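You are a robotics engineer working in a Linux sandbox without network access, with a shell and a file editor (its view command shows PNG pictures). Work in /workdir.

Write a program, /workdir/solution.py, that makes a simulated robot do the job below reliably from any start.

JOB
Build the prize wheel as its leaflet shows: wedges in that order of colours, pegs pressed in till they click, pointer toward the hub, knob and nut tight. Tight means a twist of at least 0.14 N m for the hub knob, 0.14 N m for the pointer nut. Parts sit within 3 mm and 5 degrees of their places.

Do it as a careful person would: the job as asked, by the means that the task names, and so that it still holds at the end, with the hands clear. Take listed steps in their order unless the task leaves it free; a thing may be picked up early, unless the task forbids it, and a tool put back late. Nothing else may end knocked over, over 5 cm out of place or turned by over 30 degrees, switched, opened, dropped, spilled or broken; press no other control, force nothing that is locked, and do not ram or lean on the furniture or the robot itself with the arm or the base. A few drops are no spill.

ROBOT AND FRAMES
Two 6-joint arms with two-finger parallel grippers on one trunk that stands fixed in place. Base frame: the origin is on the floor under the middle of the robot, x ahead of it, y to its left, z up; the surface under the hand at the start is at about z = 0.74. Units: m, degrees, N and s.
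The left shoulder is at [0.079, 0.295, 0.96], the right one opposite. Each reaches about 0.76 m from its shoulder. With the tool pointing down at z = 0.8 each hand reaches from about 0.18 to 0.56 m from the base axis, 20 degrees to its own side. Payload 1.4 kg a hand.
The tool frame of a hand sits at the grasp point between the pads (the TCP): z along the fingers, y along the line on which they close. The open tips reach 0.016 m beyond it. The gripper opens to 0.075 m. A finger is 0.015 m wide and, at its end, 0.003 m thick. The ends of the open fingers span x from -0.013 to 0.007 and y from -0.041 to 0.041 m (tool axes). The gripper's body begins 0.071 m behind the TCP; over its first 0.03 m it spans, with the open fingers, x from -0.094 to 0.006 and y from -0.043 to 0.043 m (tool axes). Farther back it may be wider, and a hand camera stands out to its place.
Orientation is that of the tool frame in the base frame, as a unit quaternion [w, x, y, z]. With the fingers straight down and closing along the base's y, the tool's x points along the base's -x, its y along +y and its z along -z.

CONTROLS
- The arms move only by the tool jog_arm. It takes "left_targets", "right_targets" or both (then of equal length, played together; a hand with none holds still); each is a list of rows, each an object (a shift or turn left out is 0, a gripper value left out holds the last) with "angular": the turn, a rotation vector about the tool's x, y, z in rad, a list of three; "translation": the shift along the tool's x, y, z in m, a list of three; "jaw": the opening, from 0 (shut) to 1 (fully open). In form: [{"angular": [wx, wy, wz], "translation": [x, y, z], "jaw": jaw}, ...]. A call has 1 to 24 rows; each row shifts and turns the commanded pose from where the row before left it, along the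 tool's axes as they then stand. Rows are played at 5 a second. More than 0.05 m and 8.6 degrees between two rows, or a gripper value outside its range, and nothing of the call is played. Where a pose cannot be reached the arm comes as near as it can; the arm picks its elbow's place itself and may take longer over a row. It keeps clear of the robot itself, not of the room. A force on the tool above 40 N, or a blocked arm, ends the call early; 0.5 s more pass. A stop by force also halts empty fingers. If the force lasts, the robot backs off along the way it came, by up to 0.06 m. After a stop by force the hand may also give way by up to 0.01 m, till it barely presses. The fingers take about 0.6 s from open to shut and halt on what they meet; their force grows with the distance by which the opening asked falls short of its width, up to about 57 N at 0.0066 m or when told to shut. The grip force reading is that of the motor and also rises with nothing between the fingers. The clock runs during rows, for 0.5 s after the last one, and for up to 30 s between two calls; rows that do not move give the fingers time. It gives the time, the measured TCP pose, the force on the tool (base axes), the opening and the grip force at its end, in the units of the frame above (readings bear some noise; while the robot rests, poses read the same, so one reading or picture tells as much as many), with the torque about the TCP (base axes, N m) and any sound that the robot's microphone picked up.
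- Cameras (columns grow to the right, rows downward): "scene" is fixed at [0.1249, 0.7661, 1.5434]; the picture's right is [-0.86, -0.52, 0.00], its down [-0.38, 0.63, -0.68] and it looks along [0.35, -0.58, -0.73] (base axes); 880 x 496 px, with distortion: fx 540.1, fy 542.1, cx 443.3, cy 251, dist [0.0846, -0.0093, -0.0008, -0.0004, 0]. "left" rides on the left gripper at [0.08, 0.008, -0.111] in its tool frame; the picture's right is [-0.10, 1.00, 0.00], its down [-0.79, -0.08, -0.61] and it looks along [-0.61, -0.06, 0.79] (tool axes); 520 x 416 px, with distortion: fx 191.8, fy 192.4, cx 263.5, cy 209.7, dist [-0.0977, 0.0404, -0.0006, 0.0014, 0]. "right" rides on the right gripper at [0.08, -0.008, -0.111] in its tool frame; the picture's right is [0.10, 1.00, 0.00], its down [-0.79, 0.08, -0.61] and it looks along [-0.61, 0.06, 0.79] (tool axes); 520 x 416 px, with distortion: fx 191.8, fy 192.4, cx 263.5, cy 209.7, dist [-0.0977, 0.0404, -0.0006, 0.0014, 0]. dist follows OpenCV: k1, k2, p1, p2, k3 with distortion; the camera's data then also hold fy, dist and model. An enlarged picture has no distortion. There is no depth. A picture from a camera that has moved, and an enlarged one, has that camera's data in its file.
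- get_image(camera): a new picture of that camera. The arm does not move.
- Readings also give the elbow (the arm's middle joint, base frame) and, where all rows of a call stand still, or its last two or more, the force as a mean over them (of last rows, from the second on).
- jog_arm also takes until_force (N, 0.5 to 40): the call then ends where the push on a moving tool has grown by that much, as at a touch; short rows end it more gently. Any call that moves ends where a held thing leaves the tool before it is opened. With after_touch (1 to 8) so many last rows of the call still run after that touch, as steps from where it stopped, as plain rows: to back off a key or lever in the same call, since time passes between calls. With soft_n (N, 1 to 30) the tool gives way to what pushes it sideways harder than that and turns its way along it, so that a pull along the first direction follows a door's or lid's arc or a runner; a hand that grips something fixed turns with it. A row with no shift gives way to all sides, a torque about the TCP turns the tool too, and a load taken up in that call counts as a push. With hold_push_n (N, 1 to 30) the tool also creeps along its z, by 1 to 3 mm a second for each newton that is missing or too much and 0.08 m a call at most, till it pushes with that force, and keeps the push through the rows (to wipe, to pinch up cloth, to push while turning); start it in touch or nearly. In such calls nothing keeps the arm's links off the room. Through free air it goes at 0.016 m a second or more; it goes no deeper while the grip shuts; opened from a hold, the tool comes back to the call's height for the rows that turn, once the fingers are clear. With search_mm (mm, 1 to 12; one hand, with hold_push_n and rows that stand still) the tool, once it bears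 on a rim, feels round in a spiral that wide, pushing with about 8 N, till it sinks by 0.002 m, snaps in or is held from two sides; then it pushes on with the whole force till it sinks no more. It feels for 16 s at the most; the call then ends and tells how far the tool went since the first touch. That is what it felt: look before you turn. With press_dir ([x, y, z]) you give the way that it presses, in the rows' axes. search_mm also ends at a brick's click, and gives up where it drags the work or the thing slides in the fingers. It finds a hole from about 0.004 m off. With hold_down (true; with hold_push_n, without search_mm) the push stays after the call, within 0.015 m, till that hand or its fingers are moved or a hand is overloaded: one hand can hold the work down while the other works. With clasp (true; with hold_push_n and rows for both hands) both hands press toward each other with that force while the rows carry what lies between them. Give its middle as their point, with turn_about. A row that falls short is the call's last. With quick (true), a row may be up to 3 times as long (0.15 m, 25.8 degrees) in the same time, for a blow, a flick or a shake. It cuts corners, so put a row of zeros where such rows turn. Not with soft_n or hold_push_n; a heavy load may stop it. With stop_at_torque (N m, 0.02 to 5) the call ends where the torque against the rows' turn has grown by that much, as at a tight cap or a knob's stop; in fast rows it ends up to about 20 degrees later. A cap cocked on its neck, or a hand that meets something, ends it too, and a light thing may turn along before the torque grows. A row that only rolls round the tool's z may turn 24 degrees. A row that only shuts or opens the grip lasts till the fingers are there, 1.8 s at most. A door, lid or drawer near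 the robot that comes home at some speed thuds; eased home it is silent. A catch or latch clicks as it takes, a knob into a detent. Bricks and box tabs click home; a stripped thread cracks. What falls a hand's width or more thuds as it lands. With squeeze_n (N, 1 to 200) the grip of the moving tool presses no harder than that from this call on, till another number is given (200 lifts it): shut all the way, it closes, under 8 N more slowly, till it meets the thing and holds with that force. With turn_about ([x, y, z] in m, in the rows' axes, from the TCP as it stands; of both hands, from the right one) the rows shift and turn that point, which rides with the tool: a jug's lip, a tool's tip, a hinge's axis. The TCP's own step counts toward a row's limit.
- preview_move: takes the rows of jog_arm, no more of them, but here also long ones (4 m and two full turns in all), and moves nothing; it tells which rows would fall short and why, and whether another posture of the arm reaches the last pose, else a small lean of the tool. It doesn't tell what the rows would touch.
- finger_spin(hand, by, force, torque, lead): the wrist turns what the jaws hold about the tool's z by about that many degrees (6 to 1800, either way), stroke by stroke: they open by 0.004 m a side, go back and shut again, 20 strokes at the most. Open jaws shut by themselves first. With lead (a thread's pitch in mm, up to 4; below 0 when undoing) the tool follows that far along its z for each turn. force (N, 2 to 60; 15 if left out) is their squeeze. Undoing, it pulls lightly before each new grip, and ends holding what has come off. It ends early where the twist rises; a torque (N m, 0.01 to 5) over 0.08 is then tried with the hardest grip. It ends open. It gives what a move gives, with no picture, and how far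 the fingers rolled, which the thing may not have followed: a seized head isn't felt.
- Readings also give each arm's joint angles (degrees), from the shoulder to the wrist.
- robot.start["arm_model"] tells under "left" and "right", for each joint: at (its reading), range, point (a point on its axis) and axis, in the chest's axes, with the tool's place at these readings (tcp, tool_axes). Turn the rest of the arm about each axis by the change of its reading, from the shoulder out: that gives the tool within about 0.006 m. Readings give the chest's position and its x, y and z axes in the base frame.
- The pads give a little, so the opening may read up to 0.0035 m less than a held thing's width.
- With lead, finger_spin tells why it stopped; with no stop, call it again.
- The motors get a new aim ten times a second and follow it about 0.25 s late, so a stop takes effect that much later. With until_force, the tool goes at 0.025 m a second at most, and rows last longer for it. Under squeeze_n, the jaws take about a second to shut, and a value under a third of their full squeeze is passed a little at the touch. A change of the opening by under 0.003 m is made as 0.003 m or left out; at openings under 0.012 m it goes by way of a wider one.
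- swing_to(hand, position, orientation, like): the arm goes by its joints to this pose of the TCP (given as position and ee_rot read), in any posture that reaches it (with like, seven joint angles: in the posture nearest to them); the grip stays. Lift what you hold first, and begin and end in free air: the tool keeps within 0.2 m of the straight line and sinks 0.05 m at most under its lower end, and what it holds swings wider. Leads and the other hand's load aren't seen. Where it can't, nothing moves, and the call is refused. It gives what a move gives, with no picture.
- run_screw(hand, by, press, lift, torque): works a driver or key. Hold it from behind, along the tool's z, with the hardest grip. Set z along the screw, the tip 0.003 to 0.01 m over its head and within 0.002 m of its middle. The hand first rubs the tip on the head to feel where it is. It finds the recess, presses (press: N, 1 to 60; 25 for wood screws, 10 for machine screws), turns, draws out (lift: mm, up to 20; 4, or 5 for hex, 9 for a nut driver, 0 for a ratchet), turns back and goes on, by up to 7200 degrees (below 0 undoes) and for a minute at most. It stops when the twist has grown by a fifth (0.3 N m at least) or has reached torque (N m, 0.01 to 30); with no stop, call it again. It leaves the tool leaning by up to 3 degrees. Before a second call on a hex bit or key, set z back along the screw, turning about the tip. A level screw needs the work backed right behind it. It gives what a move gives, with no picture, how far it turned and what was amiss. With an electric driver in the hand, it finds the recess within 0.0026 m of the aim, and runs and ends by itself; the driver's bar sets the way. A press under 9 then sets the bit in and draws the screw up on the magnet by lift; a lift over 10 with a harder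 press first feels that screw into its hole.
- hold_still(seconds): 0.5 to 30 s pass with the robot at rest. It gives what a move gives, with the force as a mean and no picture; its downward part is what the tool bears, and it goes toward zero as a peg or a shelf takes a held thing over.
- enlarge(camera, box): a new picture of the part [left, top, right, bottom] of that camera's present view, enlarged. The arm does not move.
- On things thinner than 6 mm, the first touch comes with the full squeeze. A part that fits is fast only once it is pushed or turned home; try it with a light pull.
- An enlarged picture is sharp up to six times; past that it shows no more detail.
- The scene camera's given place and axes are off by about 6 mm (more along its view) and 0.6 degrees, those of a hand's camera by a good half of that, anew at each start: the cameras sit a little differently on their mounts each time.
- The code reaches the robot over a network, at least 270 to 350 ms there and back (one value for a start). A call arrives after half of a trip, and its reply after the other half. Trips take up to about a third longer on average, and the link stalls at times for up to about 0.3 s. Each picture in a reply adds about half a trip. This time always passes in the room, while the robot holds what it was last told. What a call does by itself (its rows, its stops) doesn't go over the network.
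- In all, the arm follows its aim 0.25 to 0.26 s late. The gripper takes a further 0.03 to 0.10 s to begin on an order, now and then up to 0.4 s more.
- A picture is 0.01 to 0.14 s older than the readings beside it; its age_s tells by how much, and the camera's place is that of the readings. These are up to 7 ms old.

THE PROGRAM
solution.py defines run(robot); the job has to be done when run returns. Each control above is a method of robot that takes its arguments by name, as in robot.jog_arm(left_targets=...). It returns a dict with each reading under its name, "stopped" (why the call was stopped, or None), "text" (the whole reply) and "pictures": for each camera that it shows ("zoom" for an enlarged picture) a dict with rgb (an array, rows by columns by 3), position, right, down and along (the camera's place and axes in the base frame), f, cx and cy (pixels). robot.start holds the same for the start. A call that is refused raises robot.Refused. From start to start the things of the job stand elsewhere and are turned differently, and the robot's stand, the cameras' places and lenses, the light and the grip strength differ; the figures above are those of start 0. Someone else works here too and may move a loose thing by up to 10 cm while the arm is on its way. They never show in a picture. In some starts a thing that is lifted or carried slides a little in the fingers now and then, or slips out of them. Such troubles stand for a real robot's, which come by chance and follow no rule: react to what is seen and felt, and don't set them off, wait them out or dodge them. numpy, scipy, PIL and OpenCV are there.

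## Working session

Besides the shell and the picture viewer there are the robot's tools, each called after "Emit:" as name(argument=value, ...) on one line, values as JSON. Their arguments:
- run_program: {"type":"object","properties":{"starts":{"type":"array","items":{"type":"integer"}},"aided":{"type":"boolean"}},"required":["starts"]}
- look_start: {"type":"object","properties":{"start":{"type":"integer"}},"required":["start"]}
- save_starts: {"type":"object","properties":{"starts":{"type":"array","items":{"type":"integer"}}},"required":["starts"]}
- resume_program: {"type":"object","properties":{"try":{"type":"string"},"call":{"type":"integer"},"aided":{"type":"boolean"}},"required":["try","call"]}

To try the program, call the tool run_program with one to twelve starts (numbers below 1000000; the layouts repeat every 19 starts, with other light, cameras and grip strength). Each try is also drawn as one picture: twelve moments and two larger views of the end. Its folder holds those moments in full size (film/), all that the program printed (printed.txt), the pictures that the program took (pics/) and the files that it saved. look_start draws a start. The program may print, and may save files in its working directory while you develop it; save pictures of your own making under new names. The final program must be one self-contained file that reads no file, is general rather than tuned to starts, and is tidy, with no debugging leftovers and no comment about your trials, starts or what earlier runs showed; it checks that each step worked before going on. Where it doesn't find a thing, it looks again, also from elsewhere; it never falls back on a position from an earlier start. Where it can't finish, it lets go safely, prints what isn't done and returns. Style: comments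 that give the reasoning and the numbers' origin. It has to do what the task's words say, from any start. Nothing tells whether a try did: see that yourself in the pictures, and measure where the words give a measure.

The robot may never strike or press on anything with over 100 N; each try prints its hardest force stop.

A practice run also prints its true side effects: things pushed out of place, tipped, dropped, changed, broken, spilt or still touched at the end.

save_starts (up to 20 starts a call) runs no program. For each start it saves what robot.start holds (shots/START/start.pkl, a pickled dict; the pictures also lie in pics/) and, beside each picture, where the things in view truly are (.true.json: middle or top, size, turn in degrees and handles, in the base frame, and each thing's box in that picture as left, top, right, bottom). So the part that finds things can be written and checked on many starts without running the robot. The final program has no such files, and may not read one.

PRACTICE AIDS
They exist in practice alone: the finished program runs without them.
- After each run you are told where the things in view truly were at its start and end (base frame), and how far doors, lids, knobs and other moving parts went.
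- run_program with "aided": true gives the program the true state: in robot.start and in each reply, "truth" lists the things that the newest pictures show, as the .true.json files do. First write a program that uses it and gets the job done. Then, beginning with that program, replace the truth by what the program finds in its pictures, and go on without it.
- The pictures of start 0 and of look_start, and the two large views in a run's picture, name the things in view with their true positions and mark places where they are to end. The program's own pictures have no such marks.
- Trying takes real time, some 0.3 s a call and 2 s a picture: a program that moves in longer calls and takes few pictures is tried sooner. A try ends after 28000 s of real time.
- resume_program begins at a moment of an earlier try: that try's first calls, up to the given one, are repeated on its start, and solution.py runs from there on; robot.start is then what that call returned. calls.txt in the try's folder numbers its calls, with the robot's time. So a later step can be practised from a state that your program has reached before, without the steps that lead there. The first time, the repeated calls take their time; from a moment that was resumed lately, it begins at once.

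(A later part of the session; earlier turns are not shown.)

```bash
cd /workdir/dev; cat src/45_fit.py src/50_find.py src/55_bench.py
```

```text
# ---------------------------------------------------------------------------------------------
# Fitting a shape to the edges in a picture
# ---------------------------------------------------------------------------------------------

EDGE_DIRECTIONS = 8
Sighting = collections.namedtuple("Sighting", "pose information quality")


def edge_strength(across, along):
    """From 0 to 1; slopes count only as far as they run across the line."""
    slope = np.maximum(length(across) - length(along), 0)
    return slope ** 2 / (slope ** 2 + 0.12 ** 2)


def sample(image, pixels):
    pixels = pixels.astype(np.float32)
    return cv2.remap(image, pixels[..., 0], pixels[..., 1], cv2.INTER_LINEAR)


def drawn_lines(picture, shape, pose, screens):
    """Where the shape's lines fall in the picture, their normals there, and how they move with it.

    screens are the (shape, pose) pairs that may stand in the way.
    """
    eye = place_of(picture.pose)
    points, directions = shape.visible_outline(carry(inverse(pose), eye[None])[0])
    points, directions = carry(pose, points), directions @ pose[:3, :3].T
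    keep = picture.shows(picture.project(points), 4)
    for other, other_pose in screens:
        back = inverse(other_pose)
        keep[keep] = ~other.hides(carry(back, points[keep]), carry(back, eye[None])[0], 0.3 * MM)
    points, directions = points[keep], directions[keep]
    pixels = picture.project(points)
    slope = np.stack([picture.project(points + 1e-5 * axis) - pixels for axis in np.eye(3)], -1) / 1e-5
    normals = unit(np.einsum("nij,nj->ni", slope, directions))[:, ::-1] * [1, -1]
    motion = np.concatenate([-slope @ cross_matrix(points - place_of(pose)), slope], -1)
    return pixels, normals, motion


def rough_matches(slopes, pixels, normals, motion, root, scale):
    """The few best of many poses drawn from the prior, as steps from its middle."""
    draws = np.random.default_rng(0).uniform(-2.5, 2.5, (3000, 6)) * np.linspace(0.3, 1, 3000)[:, None] ** 0.3
    steps = draws @ root.T
    some = slice(None, None, len(pixels) // 200 + 1)
    moves = (np.float32(steps) @ np.float32(motion[some]).reshape(-1, 6).T).reshape(len(steps), -1, 2)
    blur = np.clip(0.12 * moves[::10].std(), 0.15 * MM * scale, 6)
    reach = np.abs(moves[::10]).max() + 2 * blur
    low, high = np.maximum(pixels.min(0) - reach, 0).astype(int), (pixels.max(0) + reach).astype(int) + 1
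    gx, gy = (slope[low[1]:high[1], low[0]:high[0]] for slope in slopes)
    moved = moves + np.float32(pixels[some] - low)
    direction = np.rint(np.arctan2(normals[some, 1], normals[some, 0]) / np.pi * EDGE_DIRECTIONS)
    score = np.zeros(len(steps))
    for k in range(EDGE_DIRECTIONS):
        lines = direction % EDGE_DIRECTIONS == k
        if lines.any():
            c, s = np.float32([np.cos(k * np.pi / EDGE_DIRECTIONS), np.sin(k * np.pi / EDGE_DIRECTIONS)])
            strength = edge_strength(c * gx + s * gy, c * gy - s * gx)
            score += sample(cv2.GaussianBlur(strength, (0, 0), blur), moved[:, lines]).sum(1)
    best = []
    for _ in range(3):
        best.append(score.argmax())
        score[length(moves[:, ::7] - moves[best[-1], ::7]).mean(1) < 3 * blur] = -1
    return steps[best], blur


def edges_near(slopes, pixels, normals, reach):
    """Offsets and strengths of the edges along each normal; the strength is 0 but at a peak."""
    offsets = np.arange(-reach, reach + 1.0)
    gx, gy = (sample(slope, pixels[:, None] + offsets[:, None] * normals[:, None]) for slope in slopes)
    c, s = normals.T[:, :, None, None]
    across = c * gx + s * gy
    size, strength = length(across), edge_strength(across, c * gy - s * gx)[:, 1:-1]
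    before, here, after = size[:, :-2], size[:, 1:-1], size[:, 2:]
    peak = (here > before) & (here >= after)
    fine = 0.5 * (after - before) / np.maximum(2 * here - before - after, 1e-9)
    # Beside a strong edge, a faint one is mostly its shadow.
    share = here / np.maximum(cv2.dilate(here, np.ones((1, 9))), 1e-9)
    return offsets[1:-1] + fine * peak, strength * peak * share


def observe(picture, shape, pose, spread, screens=()):
    """Fits the shape near pose, which is uncertain by the covariance spread (turn, then shift).

    Returns the best pose, what the picture tells about it (an inverse covariance), and the share
    of the shape's visible lines that found an edge.
    """
    slopes = picture.slopes
    scale = picture.focal[0] / length(place_of(pose) - place_of(picture.pose))    # pixels per metre
    sharpness = max(0.2 * MM * scale, 0.7)
    pixels, normals, motion = drawn_lines(picture, shape, pose, screens)
    best = Sighting(pose, np.zeros((6, 6)), 0.0)
    if len(pixels) < 20:
        return best
    starts, blur = rough_matches(slopes, pixels, normals, motion, np.linalg.cholesky(spread), scale)
    for step in starts:
        for width in np.geomspace(sharpness + 1.5 * blur, sharpness, 3):
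            pixels, normals, motion = drawn_lines(picture, shape, nudged(pose, step), screens)
            if len(pixels) < 20:
                break
            offsets, strength = edges_near(slopes, pixels, normals, int(4 * width) + 2)
            rows, change = np.einsum("ni,nij->nj", normals, motion), np.zeros(6)
            for _ in range(5):
                pull = strength * np.exp(-0.5 * ((offsets - (rows @ change)[:, None]) / width) ** 2)
                found = pull.sum(1)
                # The errors of neighbouring points go together: all count as some thirty.
                weight = found / (found + 0.2) * min(30 / len(found), 1) / sharpness ** 2
                information = rows.T @ (rows * weight[:, None])
                target = rows.T @ (weight * (pull * offsets).sum(1) / np.maximum(found, 1e-9))
                change = np.linalg.solve(information + inverse(spread), target - np.linalg.solve(spread, step))
            step = step + change
        else:
            quality = np.minimum(found, 1).mean()
            if quality > best.quality:
                best = Sighting(nudged(pose, step), information, quality)
    return best
# ---------------------------------------------------------------------------------------------
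# Finding the parts: colours voted into a map of the table, then shapes fitted to the best views
# ---------------------------------------------------------------------------------------------

CELL = 2 * MM
MAP_CORNER, MAP_SIZE = np.array([0.16, -0.6]), (372, 652)    # all that either arm can reach
CELLS = MAP_CORNER + (np.moveaxis(np.indices(MAP_SIZE), 0, -1) + 0.5) * CELL

# Shades as logarithms of ratios to the table's own colour, which takes out exposure and colour
# cast: brightness, red over green, blue over green.
SHADES = {"table": [(0.1, 0, 0), (-0.1, 0, 0), (-0.38, -0.01, 0)],
          "other": [(0.12, 0.14, -0.08), (-0.3, 0.14, -0.08), (0.3, 0.25, -0.18)],
          "white": [(0.6, 0.11, -0.02), (0.35, 0.1, 0.02), (0.1, 0.1, 0.05)],
          "black": [(-1.05, 0.06, 0.05), (-0.55, 0.09, 0.05)],
          "navy": [(-0.1, -0.02, 0.3), (-0.75, -0.11, 0.4)],
          "red": [(0, 0.6, 0), (-0.5, 0.8, 0)],
          "orange": [(0.2, 0.42, -0.42), (-0.1, 0.55, -0.65)],
          "yellow": [(0.25, 0.15, -0.5), (0, 0.24, -0.85), (-0.3, 0.25, -0.55)],
          "green": [(0.1, -0.32, -0.3), (-0.4, -0.5, -0.45)],
          "blue": [(0.22, -0.26, 0.32), (-0.3, -0.4, 0.42)],
          "purple": [(0.2, 0.28, 0.42), (-0.3, 0.42, 0.62)]}
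COLOURS = list(SHADES)
UNSEEN = len(COLOURS)


def at_height(places, height):
    return np.concatenate([places[..., :2], np.broadcast_to(height, places.shape[:-1])[..., None]], -1)


def cell_of(points):
    index = np.floor((points[..., :2] - MAP_CORNER) / CELL).astype(int)
    return np.clip(index[..., 0], 0, MAP_SIZE[0] - 1), np.clip(index[..., 1], 0, MAP_SIZE[1] - 1)


def grown(image, margin):
    """Each cell takes the largest value within margin of it."""
    width = 2 * int(round(margin / CELL)) + 1
    disc = length(np.moveaxis(np.indices((width, width)) - width // 2, 0, -1)) <= width / 2 - 0.2
    return cv2.dilate(image.astype(np.float32), disc.astype(np.uint8)).astype(image.dtype)


def silhouette(picture, solids, pose):
    mask = np.zeros(picture.rgb.shape[:2], np.uint8)
    for solid in solids:
        pixels = np.clip(picture.project(carry(pose, solid.corners)), -5000, 5000)
        cv2.fillConvexPoly(mask, cv2.convexHull(np.rint(pixels).astype(np.int32)), 1)
    return mask


def shades_of(picture):
    tone = np.log(cv2.GaussianBlur(picture.rgb.astype(np.float32), (0, 0), 0.6) + 12)
    return np.dstack([tone.mean(2), tone[..., 0] - tone[..., 1], tone[..., 2] - tone[..., 1]])


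def table_shade(pictures):
    """The table's colour in one camera: most of the middle of the work area is bare table."""
    middle, seen = at_height(np.mgrid[0.4:0.65:0.01, -0.25:0.5:0.01].reshape(2, -1).T, 0.0), []
    for picture in pictures:
        pixels = picture.project(middle)
        columns, rows = pixels[picture.shows(pixels)].astype(int).T
        seen.append(shades_of(picture)[rows, columns])
    return np.median(np.vstack(seen), axis=0)


def colour_labels(picture):
    """The number of each pixel's colour; UNSEEN where the hand is in the way."""
    shade = shades_of(picture) - picture.arm.table_shade
    hand = cv2.dilate(silhouette(picture, picture.hand.solids, picture.tool), np.ones((7, 7))) > 0
    bare = (length(shade[..., 1:]) < 0.04) & ~hand
    if bare.mean() > 0.03:    # the exposure changes from picture to picture
        shade[..., 0] -= np.median(shade[bare, 0])
    weight = np.float32([0.3, 1, 1])    # light and shadow change the brightness most
    shades = np.float32([s for colour in COLOURS for s in SHADES[colour]]) * weight
    number = np.repeat(np.arange(UNSEEN, dtype=np.uint8), [len(SHADES[colour]) for colour in COLOURS])
    return np.where(hand, UNSEEN, number[(2 * (shade * weight) @ shades.T - (shades ** 2).sum(1)).argmax(2)])


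def colour_shares(pictures, height, blanked=()):
    """For each colour and cell, the share of the views that show that colour at this height.

    The blanked parts are left out of the pictures, with what they hide.
    """
    coarse = at_height(cv2.resize(CELLS, None, fx=0.25, fy=0.25, interpolation=cv2.INTER_AREA), height)
    votes, cells = np.zeros((UNSEEN + 1, *MAP_SIZE), np.float32), np.indices(MAP_SIZE)
    for picture in pictures:
        sight = coarse - place_of(picture.pose)
        ahead = unit(sight) @ picture.pose[:3, 2] > 0.3
        # Near and steep views count most: they are sharp, and little hides in them.
        weight = ahead * np.maximum(-unit(sight)[..., 2], 0) ** 2 / length(sight)
        fine = cv2.resize(np.dstack([picture.project(coarse), weight]).astype(np.float32), MAP_SIZE[::-1])
        blank = np.zeros(picture.labels.shape, np.uint8)
        for part in blanked:
            blank |= silhouette(picture, part.shape.solids, part.pose)
        labels = np.where(cv2.dilate(blank, np.ones((5, 5))), UNSEEN, picture.labels)
        label = cv2.remap(labels, fine[..., 0], fine[..., 1], cv2.INTER_NEAREST, borderValue=UNSEEN)
        votes[label, cells[0], cells[1]] += fine[..., 2]
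    return votes[:UNSEEN] / np.maximum(votes[:UNSEEN].sum(0), 1e-6)


def plan_of(shape, pose, corner=MAP_CORNER, size=MAP_SIZE):
    """Height of a shape over each cell, 0 beside it."""
    plan = np.zeros(size, np.float32)
    for corners in sorted((carry(pose, solid.corners) for solid in shape.solids), key=lambda c: c[:, 2].max()):
        outline = np.rint(((corners[:, 1::-1] - corner[::-1]) / CELL - 0.5) * 16).astype(np.int32)
        cv2.fillConvexPoly(plan, cv2.convexHull(outline), float(corners[:, 2].max()), shift=4)
    return plan


def likely_poses(share, inland, part, rest, floor, count):
    """The best matches of the part's plan in a map of its colour. inland: distance to the floor."""
    period = part.period if rest.upright else 360 * DEG
    yaws = np.arange(0, period, 10 * DEG) if period else [0.0]
    half = int(length(carry(rest.pose, part.shape.corners)[:, :2]).max() / CELL) + 5
    stencils = []
    for yaw in yaws:
        plan = plan_of(part.shape, turn(2, yaw) @ rest.pose, np.full(2, -(half + 0.5) * CELL), (2 * half + 1,) * 2) > 0
        border = grown(plan, 7 * MM) & ~grown(plan, 2 * MM)
        stencils.append(np.float32(plan / plan.sum() - 1.2 * border / border.sum()))
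    # What is printed on the leaflet has no bare table near it.
    allowed = inland < scipy.ndimage.distance_transform_edt(plan).max() * CELL + 12 * MM
    blobs, found = scipy.ndimage.label((share > 0.25) & allowed)[0], []
    padded = np.pad(share, 2 * half)
    for rows, columns in scipy.ndimage.find_objects(blobs):
        if share[rows, columns].sum() > 0.25 * plan.sum():
            window = padded[rows.start + half:rows.stop + 3 * half, columns.start + half:columns.stop + 3 * half]
            scores = np.array([cv2.matchTemplate(window, s, cv2.TM_CCORR) for s in stencils]) * allowed[rows, columns]
            for _ in range(count):
                k, *cell = np.unravel_index(scores.argmax(), scores.shape)
                place = CELLS[rows, columns][tuple(cell)]
                found.append((scores.max(), upright(np.r_[place, floor], yaws[k]) @ rest.pose))
                scores[:, apart(CELLS[rows, columns], place) < max(0.3 * part.shape.size, 12 * MM)] = 0
    return [pose for score, pose in sorted(found, key=lambda find: -find[0])[:count] if score > 0.18]


def spread_of(lean, yaw, level, height):
    """Covariance of a pose from its uncertainties in degrees and millimetres."""
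    return np.diag(np.r_[lean * DEG, lean * DEG, yaw * DEG, level * MM, level * MM, height * MM] ** 2)


def best_views(pictures, shape, pose, count):
    """The pictures that show most of the shape, from different sides."""
    points = carry(pose, shape.corners[::len(shape.corners) // 30 + 1])
    worth = []
    for picture in pictures:
        pixels = picture.project(points)
        columns, rows = pixels[picture.shows(pixels, 6)].astype(int).T
        share = (picture.labels[rows, columns] != UNSEEN).sum() / len(points)
        worth.append(share ** 3 * cv2.contourArea(cv2.convexHull(np.float32(np.clip(pixels, -999, 999)))) ** 0.25)
    sights, worth, chosen = unit(np.array([place_of(p.pose) for p in pictures]) - points.mean(0)), np.array(worth), []
    worth *= np.sqrt(np.maximum(sights[:, 2], 0))
    while len(chosen) < count and worth.max() > 0:
        chosen.append(worth.argmax())
        worth *= np.minimum(length(sights - sights[chosen[-1]]) / 0.5, 1) ** 0.5
    return [pictures[k] for k in chosen]


def fit_to_views(pictures, shape, pose, spread, screens=()):
    """Pose and its covariance after a Kalman update by each picture, and their mean quality."""
    wobble, qualities = spread_of(0.1, 0.1, 0.6, 0.6), []    # of a calibrated camera
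    for picture in pictures:
        seen = observe(picture, shape, pose, spread + wobble, [(picture.hand, picture.tool), *screens])
        qualities.append(seen.quality)
        if seen.quality > 0.3:
            gain = spread @ inverse(spread + wobble)
            left = inverse(seen.information + inverse(spread + wobble))
            pose = nudged(pose, gain @ difference(seen.pose, pose))
            spread = spread - gain @ (spread + wobble - left) @ gain.T
    return pose, spread, np.mean(qualities) if qualities else 0.0


def colour_fit(pictures, shape, pose, colour):
    """From 0 to 1: how far this colour fills the shape in the pictures, and ends at its outline."""
    counts = np.zeros((2, 2))
    for picture in pictures:
        mask = silhouette(picture, shape.coloured, pose)
        reach = int(2 * MM * picture.focal[0] / length(place_of(pose) - place_of(picture.pose))) + 1
        near, far = (cv2.dilate(mask, np.ones((3, 3)), iterations=k * reach) for k in (1, 2))
        for count, zone in zip(counts, (mask > 0, far > near)):
            labels = picture.labels[zone]
            count += (labels == COLOURS.index(colour)).sum(), (labels != UNSEEN).sum()
    inside, outside = counts[:, 0] / np.maximum(counts[:, 1], 1)
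    return np.sqrt(inside) * (1 - outside)


def is_taken(part, pose, others):
    """Whether the part would lie in another one, or so near one of its colour that it may be the same."""
    core = carry(pose, part.shape.corners.mean(0)[None])
    return any(other.shape.distance(carry(inverse(other.pose), core))[0] < (6 if other.colour == part.colour else 4) * MM
               for other in others)


class Plan:
    """The colours of what lies on a floor at this height, give or take doubt millimetres.

    shelf is a map of where there is such a floor; for the table, the pictures tell that.
    """

    def __init__(self, pictures, floor=0.0, doubt=2.0, shelf=None):
        self.pictures, self.floor, self.doubt = pictures, floor, doubt
        self.low, self.high = (colour_shares(pictures, floor + height) for height in (3 * MM, 10 * MM))
        self.inland = scipy.ndimage.distance_transform_edt(self.low[0] < 0.4 if shelf is None else ~shelf) * CELL

    def candidates(self, part, count, known):
        """Where such a part may be, as (merit, pose, rest), best first."""
        shape, finds, colour = part.shape, [], COLOURS.index(part.colour)
        # In slanting views a part hides the table behind it; only its plan has its colour at both heights.
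        share = self.high[colour] if shape is BEARING else np.minimum(self.low[colour], self.high[colour])
        for other in known:
            share = share * (plan_of(other.shape, other.pose) < self.floor + 3 * MM)
        spread = spread_of(5 if self.floor else 0.7, 20 if shape is DISC else 0.4 / max(shape.size, 0.05), 2.5, self.doubt)
        for rest in part.rests:
            if rest.hanging and self.floor != RACK_TOP or rest.toppled and part.last_seen is None:
                continue
            for pose in likely_poses(share, self.inland, part, rest, self.floor, count + 4):
                views = [] if is_taken(part, pose, known) else best_views(self.pictures, shape, pose, 3)
                if colour_fit(views, shape, pose, part.colour) > 0.35:
                    pose, _, quality = fit_to_views(views, shape, pose, spread, [(FLOOR, pose @ inverse(rest.pose))])
                    finds.append((quality * colour_fit(views, shape, pose, part.colour), pose, rest))
        return sorted(finds, key=lambda find: -find[0])


def level(arms, pictures, parts):
    """Moves the frame so that the table is at z = 0, going by the parts that lie on it."""
    feet = np.array([place_of(part.footing) for part in parts if part.pose is not None])
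    rows, weight = np.c_[np.ones(len(feet)), feet[:, :2] - [0.5, 0]], np.ones(len(feet))
    for _ in range(5):    # the last term: the robot's stand leans by a degree at most
        plane = np.linalg.solve(rows.T @ (rows * weight[:, None]) + np.diag([0, 1, 1]) * (MM / DEG) ** 2,
                                rows.T @ (weight * feet[:, 2]))
        weight = 1 / (1 + ((feet[:, 2] - rows @ plane) / (1.5 * MM)) ** 2)
    correction = shift(0.5) @ rigid([-plane[2], plane[1], 0], [0, 0, -plane[0]]) @ shift(-0.5)
    for arm in arms:
        arm.reseat(correction)
    for thing in pictures + [part for part in parts if part.pose is not None]:
        thing.pose = correction @ thing.pose
    for picture in pictures:
        picture.tool = correction @ picture.tool
# ---------------------------------------------------------------------------------------------
# What stands in the way, as heights over the table
# ---------------------------------------------------------------------------------------------

def table_and_fixtures(pictures, parts):
    """Which cells are table, and how high the things on it are that do not belong to the kit."""
    shares = colour_shares(pictures, 0.0, parts)
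    bare = scipy.ndimage.binary_opening(shares[0] > 0.5, iterations=2)
    blobs = scipy.ndimage.label(bare)[0]
    bare = blobs == np.bincount(blobs[bare]).argmax()
    # The top is a rectangle; its near edge gives the direction.
    columns = np.nonzero(bare.sum(0) > 25)[0]
    edge = CELLS[bare.argmax(0)[columns], columns]
    along_x, along_y = cv2.fitLine(np.float32(edge / MM), cv2.DIST_L1, 0, 0.01, 0.001)[:2, 0]
    depth, side = CELLS @ [1, -along_x / along_y], CELLS @ [along_x / along_y, 1]
    front = np.median(edge @ [1, -along_x / along_y])
    left, right = np.percentile(side[bare], [99.8, 0.2])
    inside = np.minimum(depth - front, np.minimum(left - side, side - right))
    # The rack hides some table behind it, but only its own plan is covered at the height of its top too.
    covered = np.minimum(shares[1:].sum(0), colour_shares(pictures, RACK_TOP, parts)[1:].sum(0))
    solid = scipy.ndimage.binary_opening((covered > 0.7) & (inside > 8 * MM), iterations=3)
    solid = scipy.ndimage.binary_closing(np.pad(solid, 9, "edge"), np.ones((3, 3)), iterations=5)[9:-9, 9:-9]
    # The one wide thing within reach is the leaflet, which leans back by 37 degrees.
    wide = grown(np.uint8(scipy.ndimage.distance_transform_edt(solid) * CELL > 25 * MM), 50 * MM)
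    run = np.cumsum(solid, 0)
    run = (run - np.maximum.accumulate(run * ~solid, 0)) * CELL
    heights = np.float32(solid * np.where(wide, np.minimum(6 * MM + 1.45 * run, 0.3), RACK_TOP + 1 * MM))
    heights[CELLS[..., 0] < 0.19] = 0.17    # the plate that carries the arms
    return inside, heights


def skin(solids, spacing):
    """Points spread over the surfaces of these solids."""
    points = []
    for solid in solids:
        ends = zip(solid.corners.min(0), solid.corners.max(0))
        grid = np.stack(np.meshgrid(*(np.arange(low, high, spacing) for low, high in ends)), -1).reshape(-1, 3)
        depth = solid.distance(grid)
        points += [solid.corners, along_lines(solid.edges[:, 0], solid.edges[:, 1], spacing)[0],
                   grid[(depth < 1e-6) & (depth > -spacing)]]
    points = np.vstack(points)
    return points[np.unique(np.rint(points / (0.6 * spacing)), axis=0, return_index=True)[1]]


@functools.lru_cache(maxsize=None)
def hand_skin(gap_mm):
    """Points on the hand, each with its rank: the farther from the tips, the more room it gets."""
    solids = hand_shape(gap_mm).solids
    groups = skin(solids[:2], 3 * MM), skin(solids[2:8], 6 * MM), skin(solids[8:] + HAND_BACK, 12 * MM)
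    return np.vstack(groups), np.repeat([0, 1, 2], list(map(len, groups)))


class Obstacles:
    """Whatever is clear of these heights can also go straight up."""

    # Room beside and under the hand, by ease and by rank. The last is for travelling, when the soft
    # wrist trails the other joints by up to 15 mm.
    ROOM = np.array([(2, 0.5), (4, 1.5), (8, 4.5), (14, 11), (25, 20)]) * MM
    LAYER = np.array([(0, 1, 2), (1, 2, 3), (4, 4, 4)])

    def __init__(self, fixtures, parts):
        self.heights = np.max([fixtures] + [plan_of(part.shape, part.pose) for part in parts], axis=0)
        self.layers = np.array([grown(self.heights, beside) + under for beside, under in self.ROOM])

    def clears(self, tools, gap, ease=0, load=None):
        """For each tool pose, whether the hand is clear. ease: 0 barely, 1 well, 2 for travelling."""
        points, rank = hand_skin(2 * round(gap / 2 / MM))
        if load is not None:
            points, rank = np.vstack([points, load]), np.r_[rank, np.zeros(len(load), int)]
        places = carry(tools, points)
        return (places[..., 2] > self.layers[(self.LAYER[ease, rank], *cell_of(places))]).all(-1)
```

```bash
cd /workdir/dev; cat src/70_hands.py src/78_review.py
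```

```text
# ---------------------------------------------------------------------------------------------
# Looking, taking and putting
# ---------------------------------------------------------------------------------------------

HOVER = 45 * MM     # over a grip: near enough for a sharp look, and the open fingers hide nothing
SQUEEZE = 35        # N
# A held part: its pose in tool axes, the gap, the arm's trim without it, and where it came from.
Load = collections.namedtuple("Load", "part pose width trim origin")


def flattened(pose, height):
    return upright(at_height(place_of(pose), height), yaw_of(pose))


def box_around(point, size):
    return point + size * np.array(list(itertools.product((-1, 1), repeat=3)))


class Hands:
    """Moves one arm at a time, while the other waits at its side."""

    def __init__(self, robot):
        self.arms = [Arm(robot, side) for side in SIDES]
        self.bench = Bench(self.arms)
        self.arm, self.load = self.arms[0], None
        self.shaken = False    # whether the hand is still where a mishap left it
        self.unsure = False    # whether the assembly has to be looked over before the work goes on

    def park(self):
        self.travel(self.arm.berth, FULL_GAP)

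    def use(self, arm):
        if arm is not self.arm:
            self.park()
            self.arm = arm

    def travel(self, goal, gap=None):
        """Straight up as far as needed, across by the joints, and straight down to the goal."""
        arm, obstacles = self.arm, self.bench.obstacles()
        load = self.load and carry(self.load.pose, skin(self.load.part.shape.solids, 8 * MM))
        for ease, floor in itertools.product((2, 1, 0), np.arange(0.04, 0.27, 0.02)):
            ends = [shift(z=max(floor - pose[2, 3], 0)) @ pose for pose in (arm.pose, goal)]
            up = arm.line(arm.pose, ends[0], 30 * MM)
            down = arm.line(goal, ends[1], 30 * MM)[::-1]
            across = arm.chain.pose(np.vstack([up[-1], arm.chain.steps(up[-1], down[0], 15 * MM)]))
            if obstacles.clears(across, max(arm.gap, gap or 0), ease, load).all():
                break
        else:
            raise Trouble("the hand has no free way")
        note('travel', arm.side, 'ease', ease, 'floor', floor, level=1 + (ease == 2))  # dev
        arm.sweep([*up, *down, arm.chain.joints(goal)], gap)
        arm.settle(goal, 10 * MM)

    def look_round(self, point, size, count=3):
        """Pictures of a place from several sides, as steep as the arm allows."""
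        self.use(min(self.arms, key=lambda arm: apart(arm.chain.base, point) - 0.1 * (arm is self.arm)))
        arm, pictures = self.arm, []
        sides, slants = np.mgrid[-60:61:20, 5:66:10].reshape(2, -1) * DEG
        heading = np.arctan2(*(point - arm.chain.base)[1::-1])
        # The fingers hide the middle of the view; it is free 15 degrees off the tool's axis.
        sight = np.array([-np.sin(15 * DEG), 0, np.cos(15 * DEG)])
        tools = (hand_pose(point, heading + sides, slants - 15 * DEG)
                 @ shift(*(-max(0.24, 2.2 * size) * sight - place_of(arm.mount()))))
        tools = np.vstack([shift(z=rise) @ tools for rise in (0.0, 0.04)])
        worth = np.exp(-strain(arm, tools, 0.0)) * self.bench.obstacles().clears(tools, FULL_GAP, 2)
        while len(pictures) < count and worth.max() > 0:
            tool = tools[worth.argmax()]
            self.travel(tool, FULL_GAP)
            pictures.append(arm.picture(point + size * np.array([[1, 0, 0], [-1, 0, 0], [0, 1, 0], [0, -1, 0]])))
            eyes = place_of(tools @ arm.mount())
            worth *= np.minimum(length(eyes - place_of(tool @ arm.mount())) / 0.15, 1) ** 2
        return pictures

    def screens(self, picture, but=()):
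        """What may stand between the camera and the thing looked at."""
        things = [(part.shape, part.pose) for part in self.bench.placed(but)]
        things = [thing for thing in things if apart(place_of(thing[1]), place_of(picture.pose)) < 0.35]
        if self.load and self.load.part not in but:
            things.append((self.load.part.shape, picture.tool @ self.load.pose))
        return [(picture.hand, picture.tool)] + things

    def spot(self, part, spread):
        """A close look at a part. Returns where it is seen, and how sure it is that this is the part."""
        picture = self.arm.picture(box_around(carry(part.pose, part.shape.corners).mean(0), 0.3 * part.shape.size + 6 * MM))
        screens = self.screens(picture, [part]) + [(FLOOR, part.footing)] * (not part.fitted)
        seen = observe(picture, part.shape, part.pose, spread, screens)
        # Seen at a glancing angle, colours pale; sharp edges then make up for that.
        merit = seen.quality * max(colour_fit([picture], part.shape, seen.pose, part.colour), 0.5)
        show(picture, 'spot ' + part.name, part.shape, part.pose, seen, merit)  # dev
        return seen.pose, merit

    def sight(self, parts, point, size, yaw):
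        """A look round this point at parts of the assembly that move as one; yaw is their doubt in degrees."""
        bench = self.bench
        picture = self.arm.picture(box_around(point, size))
        pose, shape = flattened(parts[0].pose, bench.height_of(parts[0])), joined(parts)
        seen = observe(picture, shape, pose, spread_of(0.25, yaw, 2, 0.6), self.screens(picture, parts))
        show(picture, 'sight ' + parts[0].name, shape, parts[0].pose, seen, 0)  # dev
        if seen.quality < 0.28:
            raise Trouble(f"the {parts[0].name} is not where it was")
        bench.move_on_axle(parts, seen.pose)

    def opening(self, tool, width, part):
        """How wide the fingers may open round the part, with the tool there."""
        wide, narrow = opened(width, OPENINGS)
        return wide if self.bench.obstacles([part]).clears(tool, wide, 1) else narrow

    def reach_for(self, part, tool, gap):
        """Down from above until the open fingers are round the part."""
        arm = self.arm
        top = carry(part.pose, part.shape.corners)[:, 2].max()
        tips = carry(tool, hand_shape(0).corners)[:, 2].min()
        over = shift(z=np.clip(top - tips + 5 * MM, 0, HOVER)) @ tool
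        arm.glide(over, 12 * MM, jaw=gap)
        arm.settle(over, 1.5 * MM)
        arm.glide(tool, 5 * MM)
        note('reach', part.name, (place_of(arm.pose) - place_of(tool)) / MM)  # dev
        if length(place_of(arm.pose) - place_of(tool)) > 2.2 * MM:
            arm.settle(tool, 1.5 * MM)
        if length(place_of(arm.pose) - place_of(tool)) > 4 * MM:
            raise Trouble(f"the fingers did not get round the {part.name}")

    def close_on(self, part, width, squeeze=SQUEEZE):
        self.arm.grip(0.0, squeeze)
        note('gap', self.arm.gap / MM, 'of', width / MM, level=1 + (squeeze < 20))  # dev
        # The pads give by up to 3.5 mm.
        if not -4.5 * MM < self.arm.gap - width < 2 * MM:
            raise Trouble(f"the fingers did not close on the {part.name}")

    def take(self, part, grip):
        arm, gap = self.arm, self.opening(part.pose @ grip.approach, grip.span, part)
        self.travel(shift(z=HOVER) @ part.pose @ grip.approach, gap)
        pose, merit = self.spot(part, spread_of(0.5, 0.3 / max(part.shape.size, 0.05), 2.5, 0.8))
        if merit < 0.3:
            part.lose()
            raise Trouble(f"the {part.name} is not where it was")
        part.lay(pose)
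        if arm.slack(arm.chain.joints(part.pose @ grip.approach)) < 2 * DEG:
            raise Trouble(f"the {part.name} lies too far off for this grip")
        self.reach_for(part, part.pose @ grip.approach, gap)
        self.close_on(part, grip.width)
        # The fingers have centred the part between them and turned it square to them.
        part.pose = part.pose @ grip.approach @ inverse(grip.hold)
        held = inverse(arm.pose) @ part.pose
        held = shift(y=inverse(grip.hold)[1, 3] - held[1, 3]) @ held
        self.load, part.pose = Load(part, held, arm.gap, arm.trim, part.pose), None

    def check_load(self):
        """Looks how the part sits in the fingers."""
        arm, (part, held, width, *_) = self.arm, self.load
        if arm.gap < width - 4 * MM:
            raise Trouble(f"the {part.name} slipped out of the fingers")
        picture = arm.picture(carry(arm.pose @ held, 1.15 * part.shape.corners - 0.15 * part.shape.corners.mean(0)))
        # Between the pads it can slide and swing, but hardly move along their closing line.
        axes = np.kron(np.eye(2), picture.tool[:3, :3])
        firm, loose = (axes @ np.diag(np.r_[np.multiply(turns, DEG), np.multiply(shifts, MM)] ** 2) @ axes.T
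                       for turns, shifts in (((1, 2, 2), (0.8, 0.8, 0.8)), ((2, 7, 4), (3.5, 1.2, 3.5))))
        hand = [(picture.hand, picture.tool)]
        seen = observe(picture, part.shape, picture.tool @ held, firm, hand)
        show(picture, 'held ' + part.name, part.shape, picture.tool @ held, seen, 0)  # dev
        for _ in range(3):
            other = observe(picture, part.shape, seen.pose, loose, hand)
            if other.quality < seen.quality + 0.05:
                break
            seen = other
            show(picture, 'SLID ' + part.name, part.shape, picture.tool @ held, seen, 0)  # dev
        if seen.quality < 0.4:
            raise Trouble(f"the {part.name} has shifted in the fingers")
        self.load = self.load._replace(pose=inverse(picture.tool) @ seen.pose)
        arm.tip = place_of(self.load.pose)
        note('  change in tool axes', difference(self.load.pose, held)[:3] / DEG, difference(self.load.pose, held)[3:] / MM, 'gap', arm.gap / MM)  # dev

    def height_over(self, goal):
        """How far the held part still is above this pose."""
        return (self.arm.pose @ self.load.pose)[2, 3] - goal[2, 3]

    def lower(self, goal, most=6):
        """Down to the goal in steps so short that the soft arm cannot push hard; where the part
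        sticks, with up to so many newtons more. Returns the height that is left."""
        arm, tool, push = self.arm, goal @ inverse(self.load.pose), 0.0
        left = self.height_over(goal)
        while push <= most and left > 1.2 * MM:
            before = left
            arm.glide(shift(z=max(before - 16 * MM, -0.5 * MM * most)) @ tool, 5 * MM, push)
            left = self.height_over(goal)
            note('lower', before / MM, '->', left / MM, 'push', push, (place_of(arm.pose @ self.load.pose) - place_of(goal))[:2] / MM, arm.force[2])  # dev
            if before - left < min(5 * MM, 0.5 * before):
                push += 3
        return left

    def let_go(self, pose):
        """Leaves the held part at this pose and draws the hand up."""
        arm, load = self.arm, self.load
        self.load, load.part.pose, arm.tip, arm.trim = None, pose, np.zeros(3), load.trim
        arm.grip(self.opening(arm.pose, load.width + 2 * MM, load.part))
        arm.glide(shift(z=HOVER) @ arm.pose)

    def put_down(self, goal):
        self.travel(shift(z=20 * MM) @ goal @ inverse(self.load.pose))
        self.check_load()
        self.lower(goal)
        part = self.load.part
        self.let_go(shift(*(place_of(self.arm.pose @ self.load.pose) - place_of(goal))[:2]) @ goal)
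        part.rest = min(part.rests, key=lambda rest: abs(rest.pose[2, 2] - goal[2, 2]))
        part.pose = flattened(part.footing, 0.0) @ part.rest.pose

    def withdraw(self):
        """After a mishap the hand rises clear, and what it still holds goes back where it came from."""
        arm, load = self.arm, self.load
        arm.send([arm.aim(arm.joints)] * 3)    # time for the fingers to shut, if they are empty
        if load and arm.gap < load.width - 4 * MM:
            load.part.lose(place_of(arm.pose))
            self.load, arm.trim = None, load.trim
        if not self.load:
            arm.tip = np.zeros(3)
            arm.grip(arm.gap + 8 * MM)
        arm.glide(shift(z=HOVER) @ arm.pose)
        if self.load:
            self.travel(shift(z=30 * MM) @ load.origin @ inverse(load.pose))
            self.lower(load.origin, 3)
            self.let_go(load.origin)
        self.shaken = False

    def slide(self, parts, handle, hold, width, path):
        """Leads the first of these parts through these poses, with the tool at hold in its axes."""
        arm, part = self.arm, parts[0]
        gap = opened(width, OPENINGS[1] if part.fitted else OPENINGS[0])
        self.reach_for(handle, part.pose @ hold, gap)
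        self.close_on(handle, width)
        held = inverse(arm.pose) @ part.pose
        for pose in path:
            arm.glide(pose @ hold, 8 * MM)
        # The drag bends the soft arm; so much farther it has to aim.
        arm.glide(nudged(pose @ hold, difference(pose @ hold, arm.pose)), 5 * MM)
        note('slid', difference(arm.pose @ held, path[-1]) * 1000)  # dev
        self.bench.move_on_axle(parts, flattened(arm.pose @ held, part.pose[2, 3]))
        arm.grip(gap)
        arm.glide(shift(z=HOVER + 0.01) @ arm.pose)

    def shoulder_line(self, tool):
        """Joint angles at this pose, and the turn of the shoulder alone that lowers the load by a metre.

        However the shoulder jerks, the load then keeps to a known arc, and is not pushed aside.
        """
        q = self.arm.chain.joints(tool)
        return q, np.eye(6)[1] / -self.arm.chain.jacobian(q, place_of(tool @ self.load.pose))[5, 1]

    def probe(self, goal, entry, enough):
        """Tries to slip the held part onto its shaft or into its hole, which begins entry above the goal."""
        arm = self.arm
        q, per_metre = self.shoulder_line(shift(z=entry - 1 * MM) @ goal @ inverse(self.load.pose))
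        start = arm.chain.pose(q - 7 * MM * per_metre)
        arm.glide(start)
        arm.settle(start, 0.8 * MM, -arm.chain.jacobian(q, place_of(start @ self.load.pose))[3:] @ per_metre)
        start = arm.spare_heading(arm.chain.joints(start)[None])[0]
        # Friction takes up to 11 mm of the command; what is left pushes with 7 N at the most.
        for depths in ((8, 10, 12, 14, 16), (18, 19), (21, 22), (24, 25), (27, 28)):
            arm.send([arm.aim(start + depth * MM * per_metre) for depth in depths])
            sunk = entry - self.height_over(goal)
            note('probe sunk', sunk / MM, (place_of(arm.pose @ self.load.pose) - place_of(goal))[:2] / MM, arm.force)  # dev
            if sunk > 4 * MM:
                break
        return sunk > enough

    def comes_up(self):
        """Whether the held part follows a pull of some 3 N, which is half the weight of the stand."""
        arm, height = self.arm, self.arm.pose[2, 3]
        q, per_metre = self.shoulder_line(arm.pose)
        arm.send([arm.aim(q - rise * MM * per_metre) for rise in (0, 4, 7, 9, 11, 13, 13)])
        note('pull rise', (arm.pose[2, 3] - height) / MM, arm.force)  # dev
        return arm.pose[2, 3] - height > 3.5 * MM
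# ---------------------------------------------------------------------------------------------
# Looking the assembly over
# ---------------------------------------------------------------------------------------------

# A part under one that sits right sits right too, and is mostly hidden.
COVERS = {BEARING: DISC, DISC: WEDGE, COLLAR: KNOB, POST: POINTER, POINTER: NUT}


def is_off(part, pose):
    """Whether a part that is seen at this pose is out of its seat. The pictures err by up to 2 mm;
    a peg that has not clicked stands 8 mm proud, and a wedge on a rib 5 mm."""
    if part.shape is WEDGE:    # its peg will draw it in
        moves = carry(pose, WEDGE.corners) - carry(part.pose, WEDGE.corners)
        return moves[:, 2].max() > 2.8 * MM or length(moves).max() > 5 * MM
    return length(place_of(pose) - place_of(part.pose)) > (4 if part.shape is PEG else 2.5) * MM


def relocate(bench, views, parts, turns, doubt):
    """Finds the stand or the wheel again, trying it at these turns (degrees) from where it was."""
    shape, finds = joined(parts), []
    screens = [(part.shape, part.pose) for part in bench.assembly() if part not in parts]
    start = flattened(parts[0].pose, bench.height_of(parts[0]))
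    for angle in turns:
        pose, _, quality = fit_to_views(views, shape, start @ turn(2, angle * DEG), spread_of(0.2, 12, doubt, 0.5), screens)
        finds.append((quality, pose))
        if quality > 0.55:
            break
    quality, pose = max(finds, key=lambda find: find[0])
    note('relocate', parts[0].name, quality, difference(pose, parts[0].pose)[:3] / DEG, difference(pose, parts[0].pose)[3:] / MM)  # dev
    if quality < 0.28:
        if len(bench.assembly()) == 1:
            bench.stand.lose()
        raise Trouble(f"the {parts[0].name} is not where it was")
    bench.move_on_axle(parts, pose)


def match_colours(bench, views):
    """The wheel's edges look alike at six turns; the colours tell which one it stands at."""
    wheel, poses = bench.wheel(), bench.disc.pose @ turn(2, np.arange(6) * 60 * DEG)
    wedges = [(part, inverse(bench.disc.pose) @ part.pose) for part in wheel if part.shape is WEDGE]
    fits = [sum(colour_fit(views, WEDGE, pose @ seat, part.colour) for part, seat in wedges) for pose in poses]
    bench.move_together(wheel, poses[np.argmax(fits)])


def refit(bench, views, part, pose, spread):
    """Where a part on the stand is seen near this pose, and how sure that is (1: barely enough)."""
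    screens = [(other.shape, other.pose) for other in bench.assembly() if other is not part]
    seen, _, quality = fit_to_views(views, part.shape, pose, spread, screens)
    merit = quality * colour_fit(views, part.shape, seen, part.colour)
    note('inspect', part.name, quality, merit, difference(seen, pose)[:3] / DEG, difference(seen, pose)[3:] / MM)  # dev
    return seen, merit / (0.42 if part.shape is PEG else 0.2)    # the wedges' white lettering looks half like a peg


def inspect(bench, views, part):
    """Takes back what the pictures do not bear out of a part that is thought to be in its place."""
    spread = spread_of(3, 4, 2, 3) if part.shape is WEDGE or not part.done else spread_of(1, 4, 1, 4)
    pose, merit = refit(bench, views, part, part.pose, spread)
    pinned = part.shape is WEDGE and any(other.shape is PEG and apart(place_of(other.pose), place_of(part.pose)) < 0.02
                                         for other in bench.wheel())
    if merit < 1:
        if not part.fast and not pinned:
            part.lose()
    elif part.shape in (PEG, KNOB, NUT):
        if not part.fast or pose[2, 3] - part.pose[2, 3] > 4 * MM:
            part.pose, part.fast = pose, False
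    elif is_off(part, pose) and not pinned:
        part.pose, part.fitted = pose, False


def look_in_seats(bench, views, part):
    """A missing part may have dropped into its place, or nearly."""
    seats = bench.seats(part)[0][::1 if part.shape is WEDGE else len(SPINS)]
    guesses = [(0, 3), (10, 5), (14, 14)] if part.shape is PEG else [(0, 3), (6, 6)]    # height and doubt of the lean
    finds = [(*refit(bench, views, part, shift(z=height * MM) @ seat, spread_of(lean, 4, 2, 2.5)), seat)
             for seat in seats for height, lean in guesses]
    pose, merit, part.pose = max(finds, key=lambda find: find[1])
    if merit < 1.2:
        part.pose = None
    elif part.shape in (PEG, KNOB, NUT):
        part.pose, part.fitted = pose, True
    elif is_off(part, pose):
        part.pose, part.rest = pose, part.rests[0]
    else:
        part.fitted = True


def review(bench, views):
    if bench.disc.fitted:
        relocate(bench, views, bench.wheel(), [0, 30], 6)
        match_colours(bench, views)
    relocate(bench, views, bench.fixed(), [0, 40, -40, 80, -80], 0.7 if bench.disc.fitted else 6)
    shapes = {part.shape for part in bench.assembly()}
    for part in bench.assembly()[1:]:
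        if COVERS.get(part.shape) not in shapes:
            inspect(bench, views, part)
    for part in bench.due():
        if part.pose is None:
            look_in_seats(bench, views, part)
```

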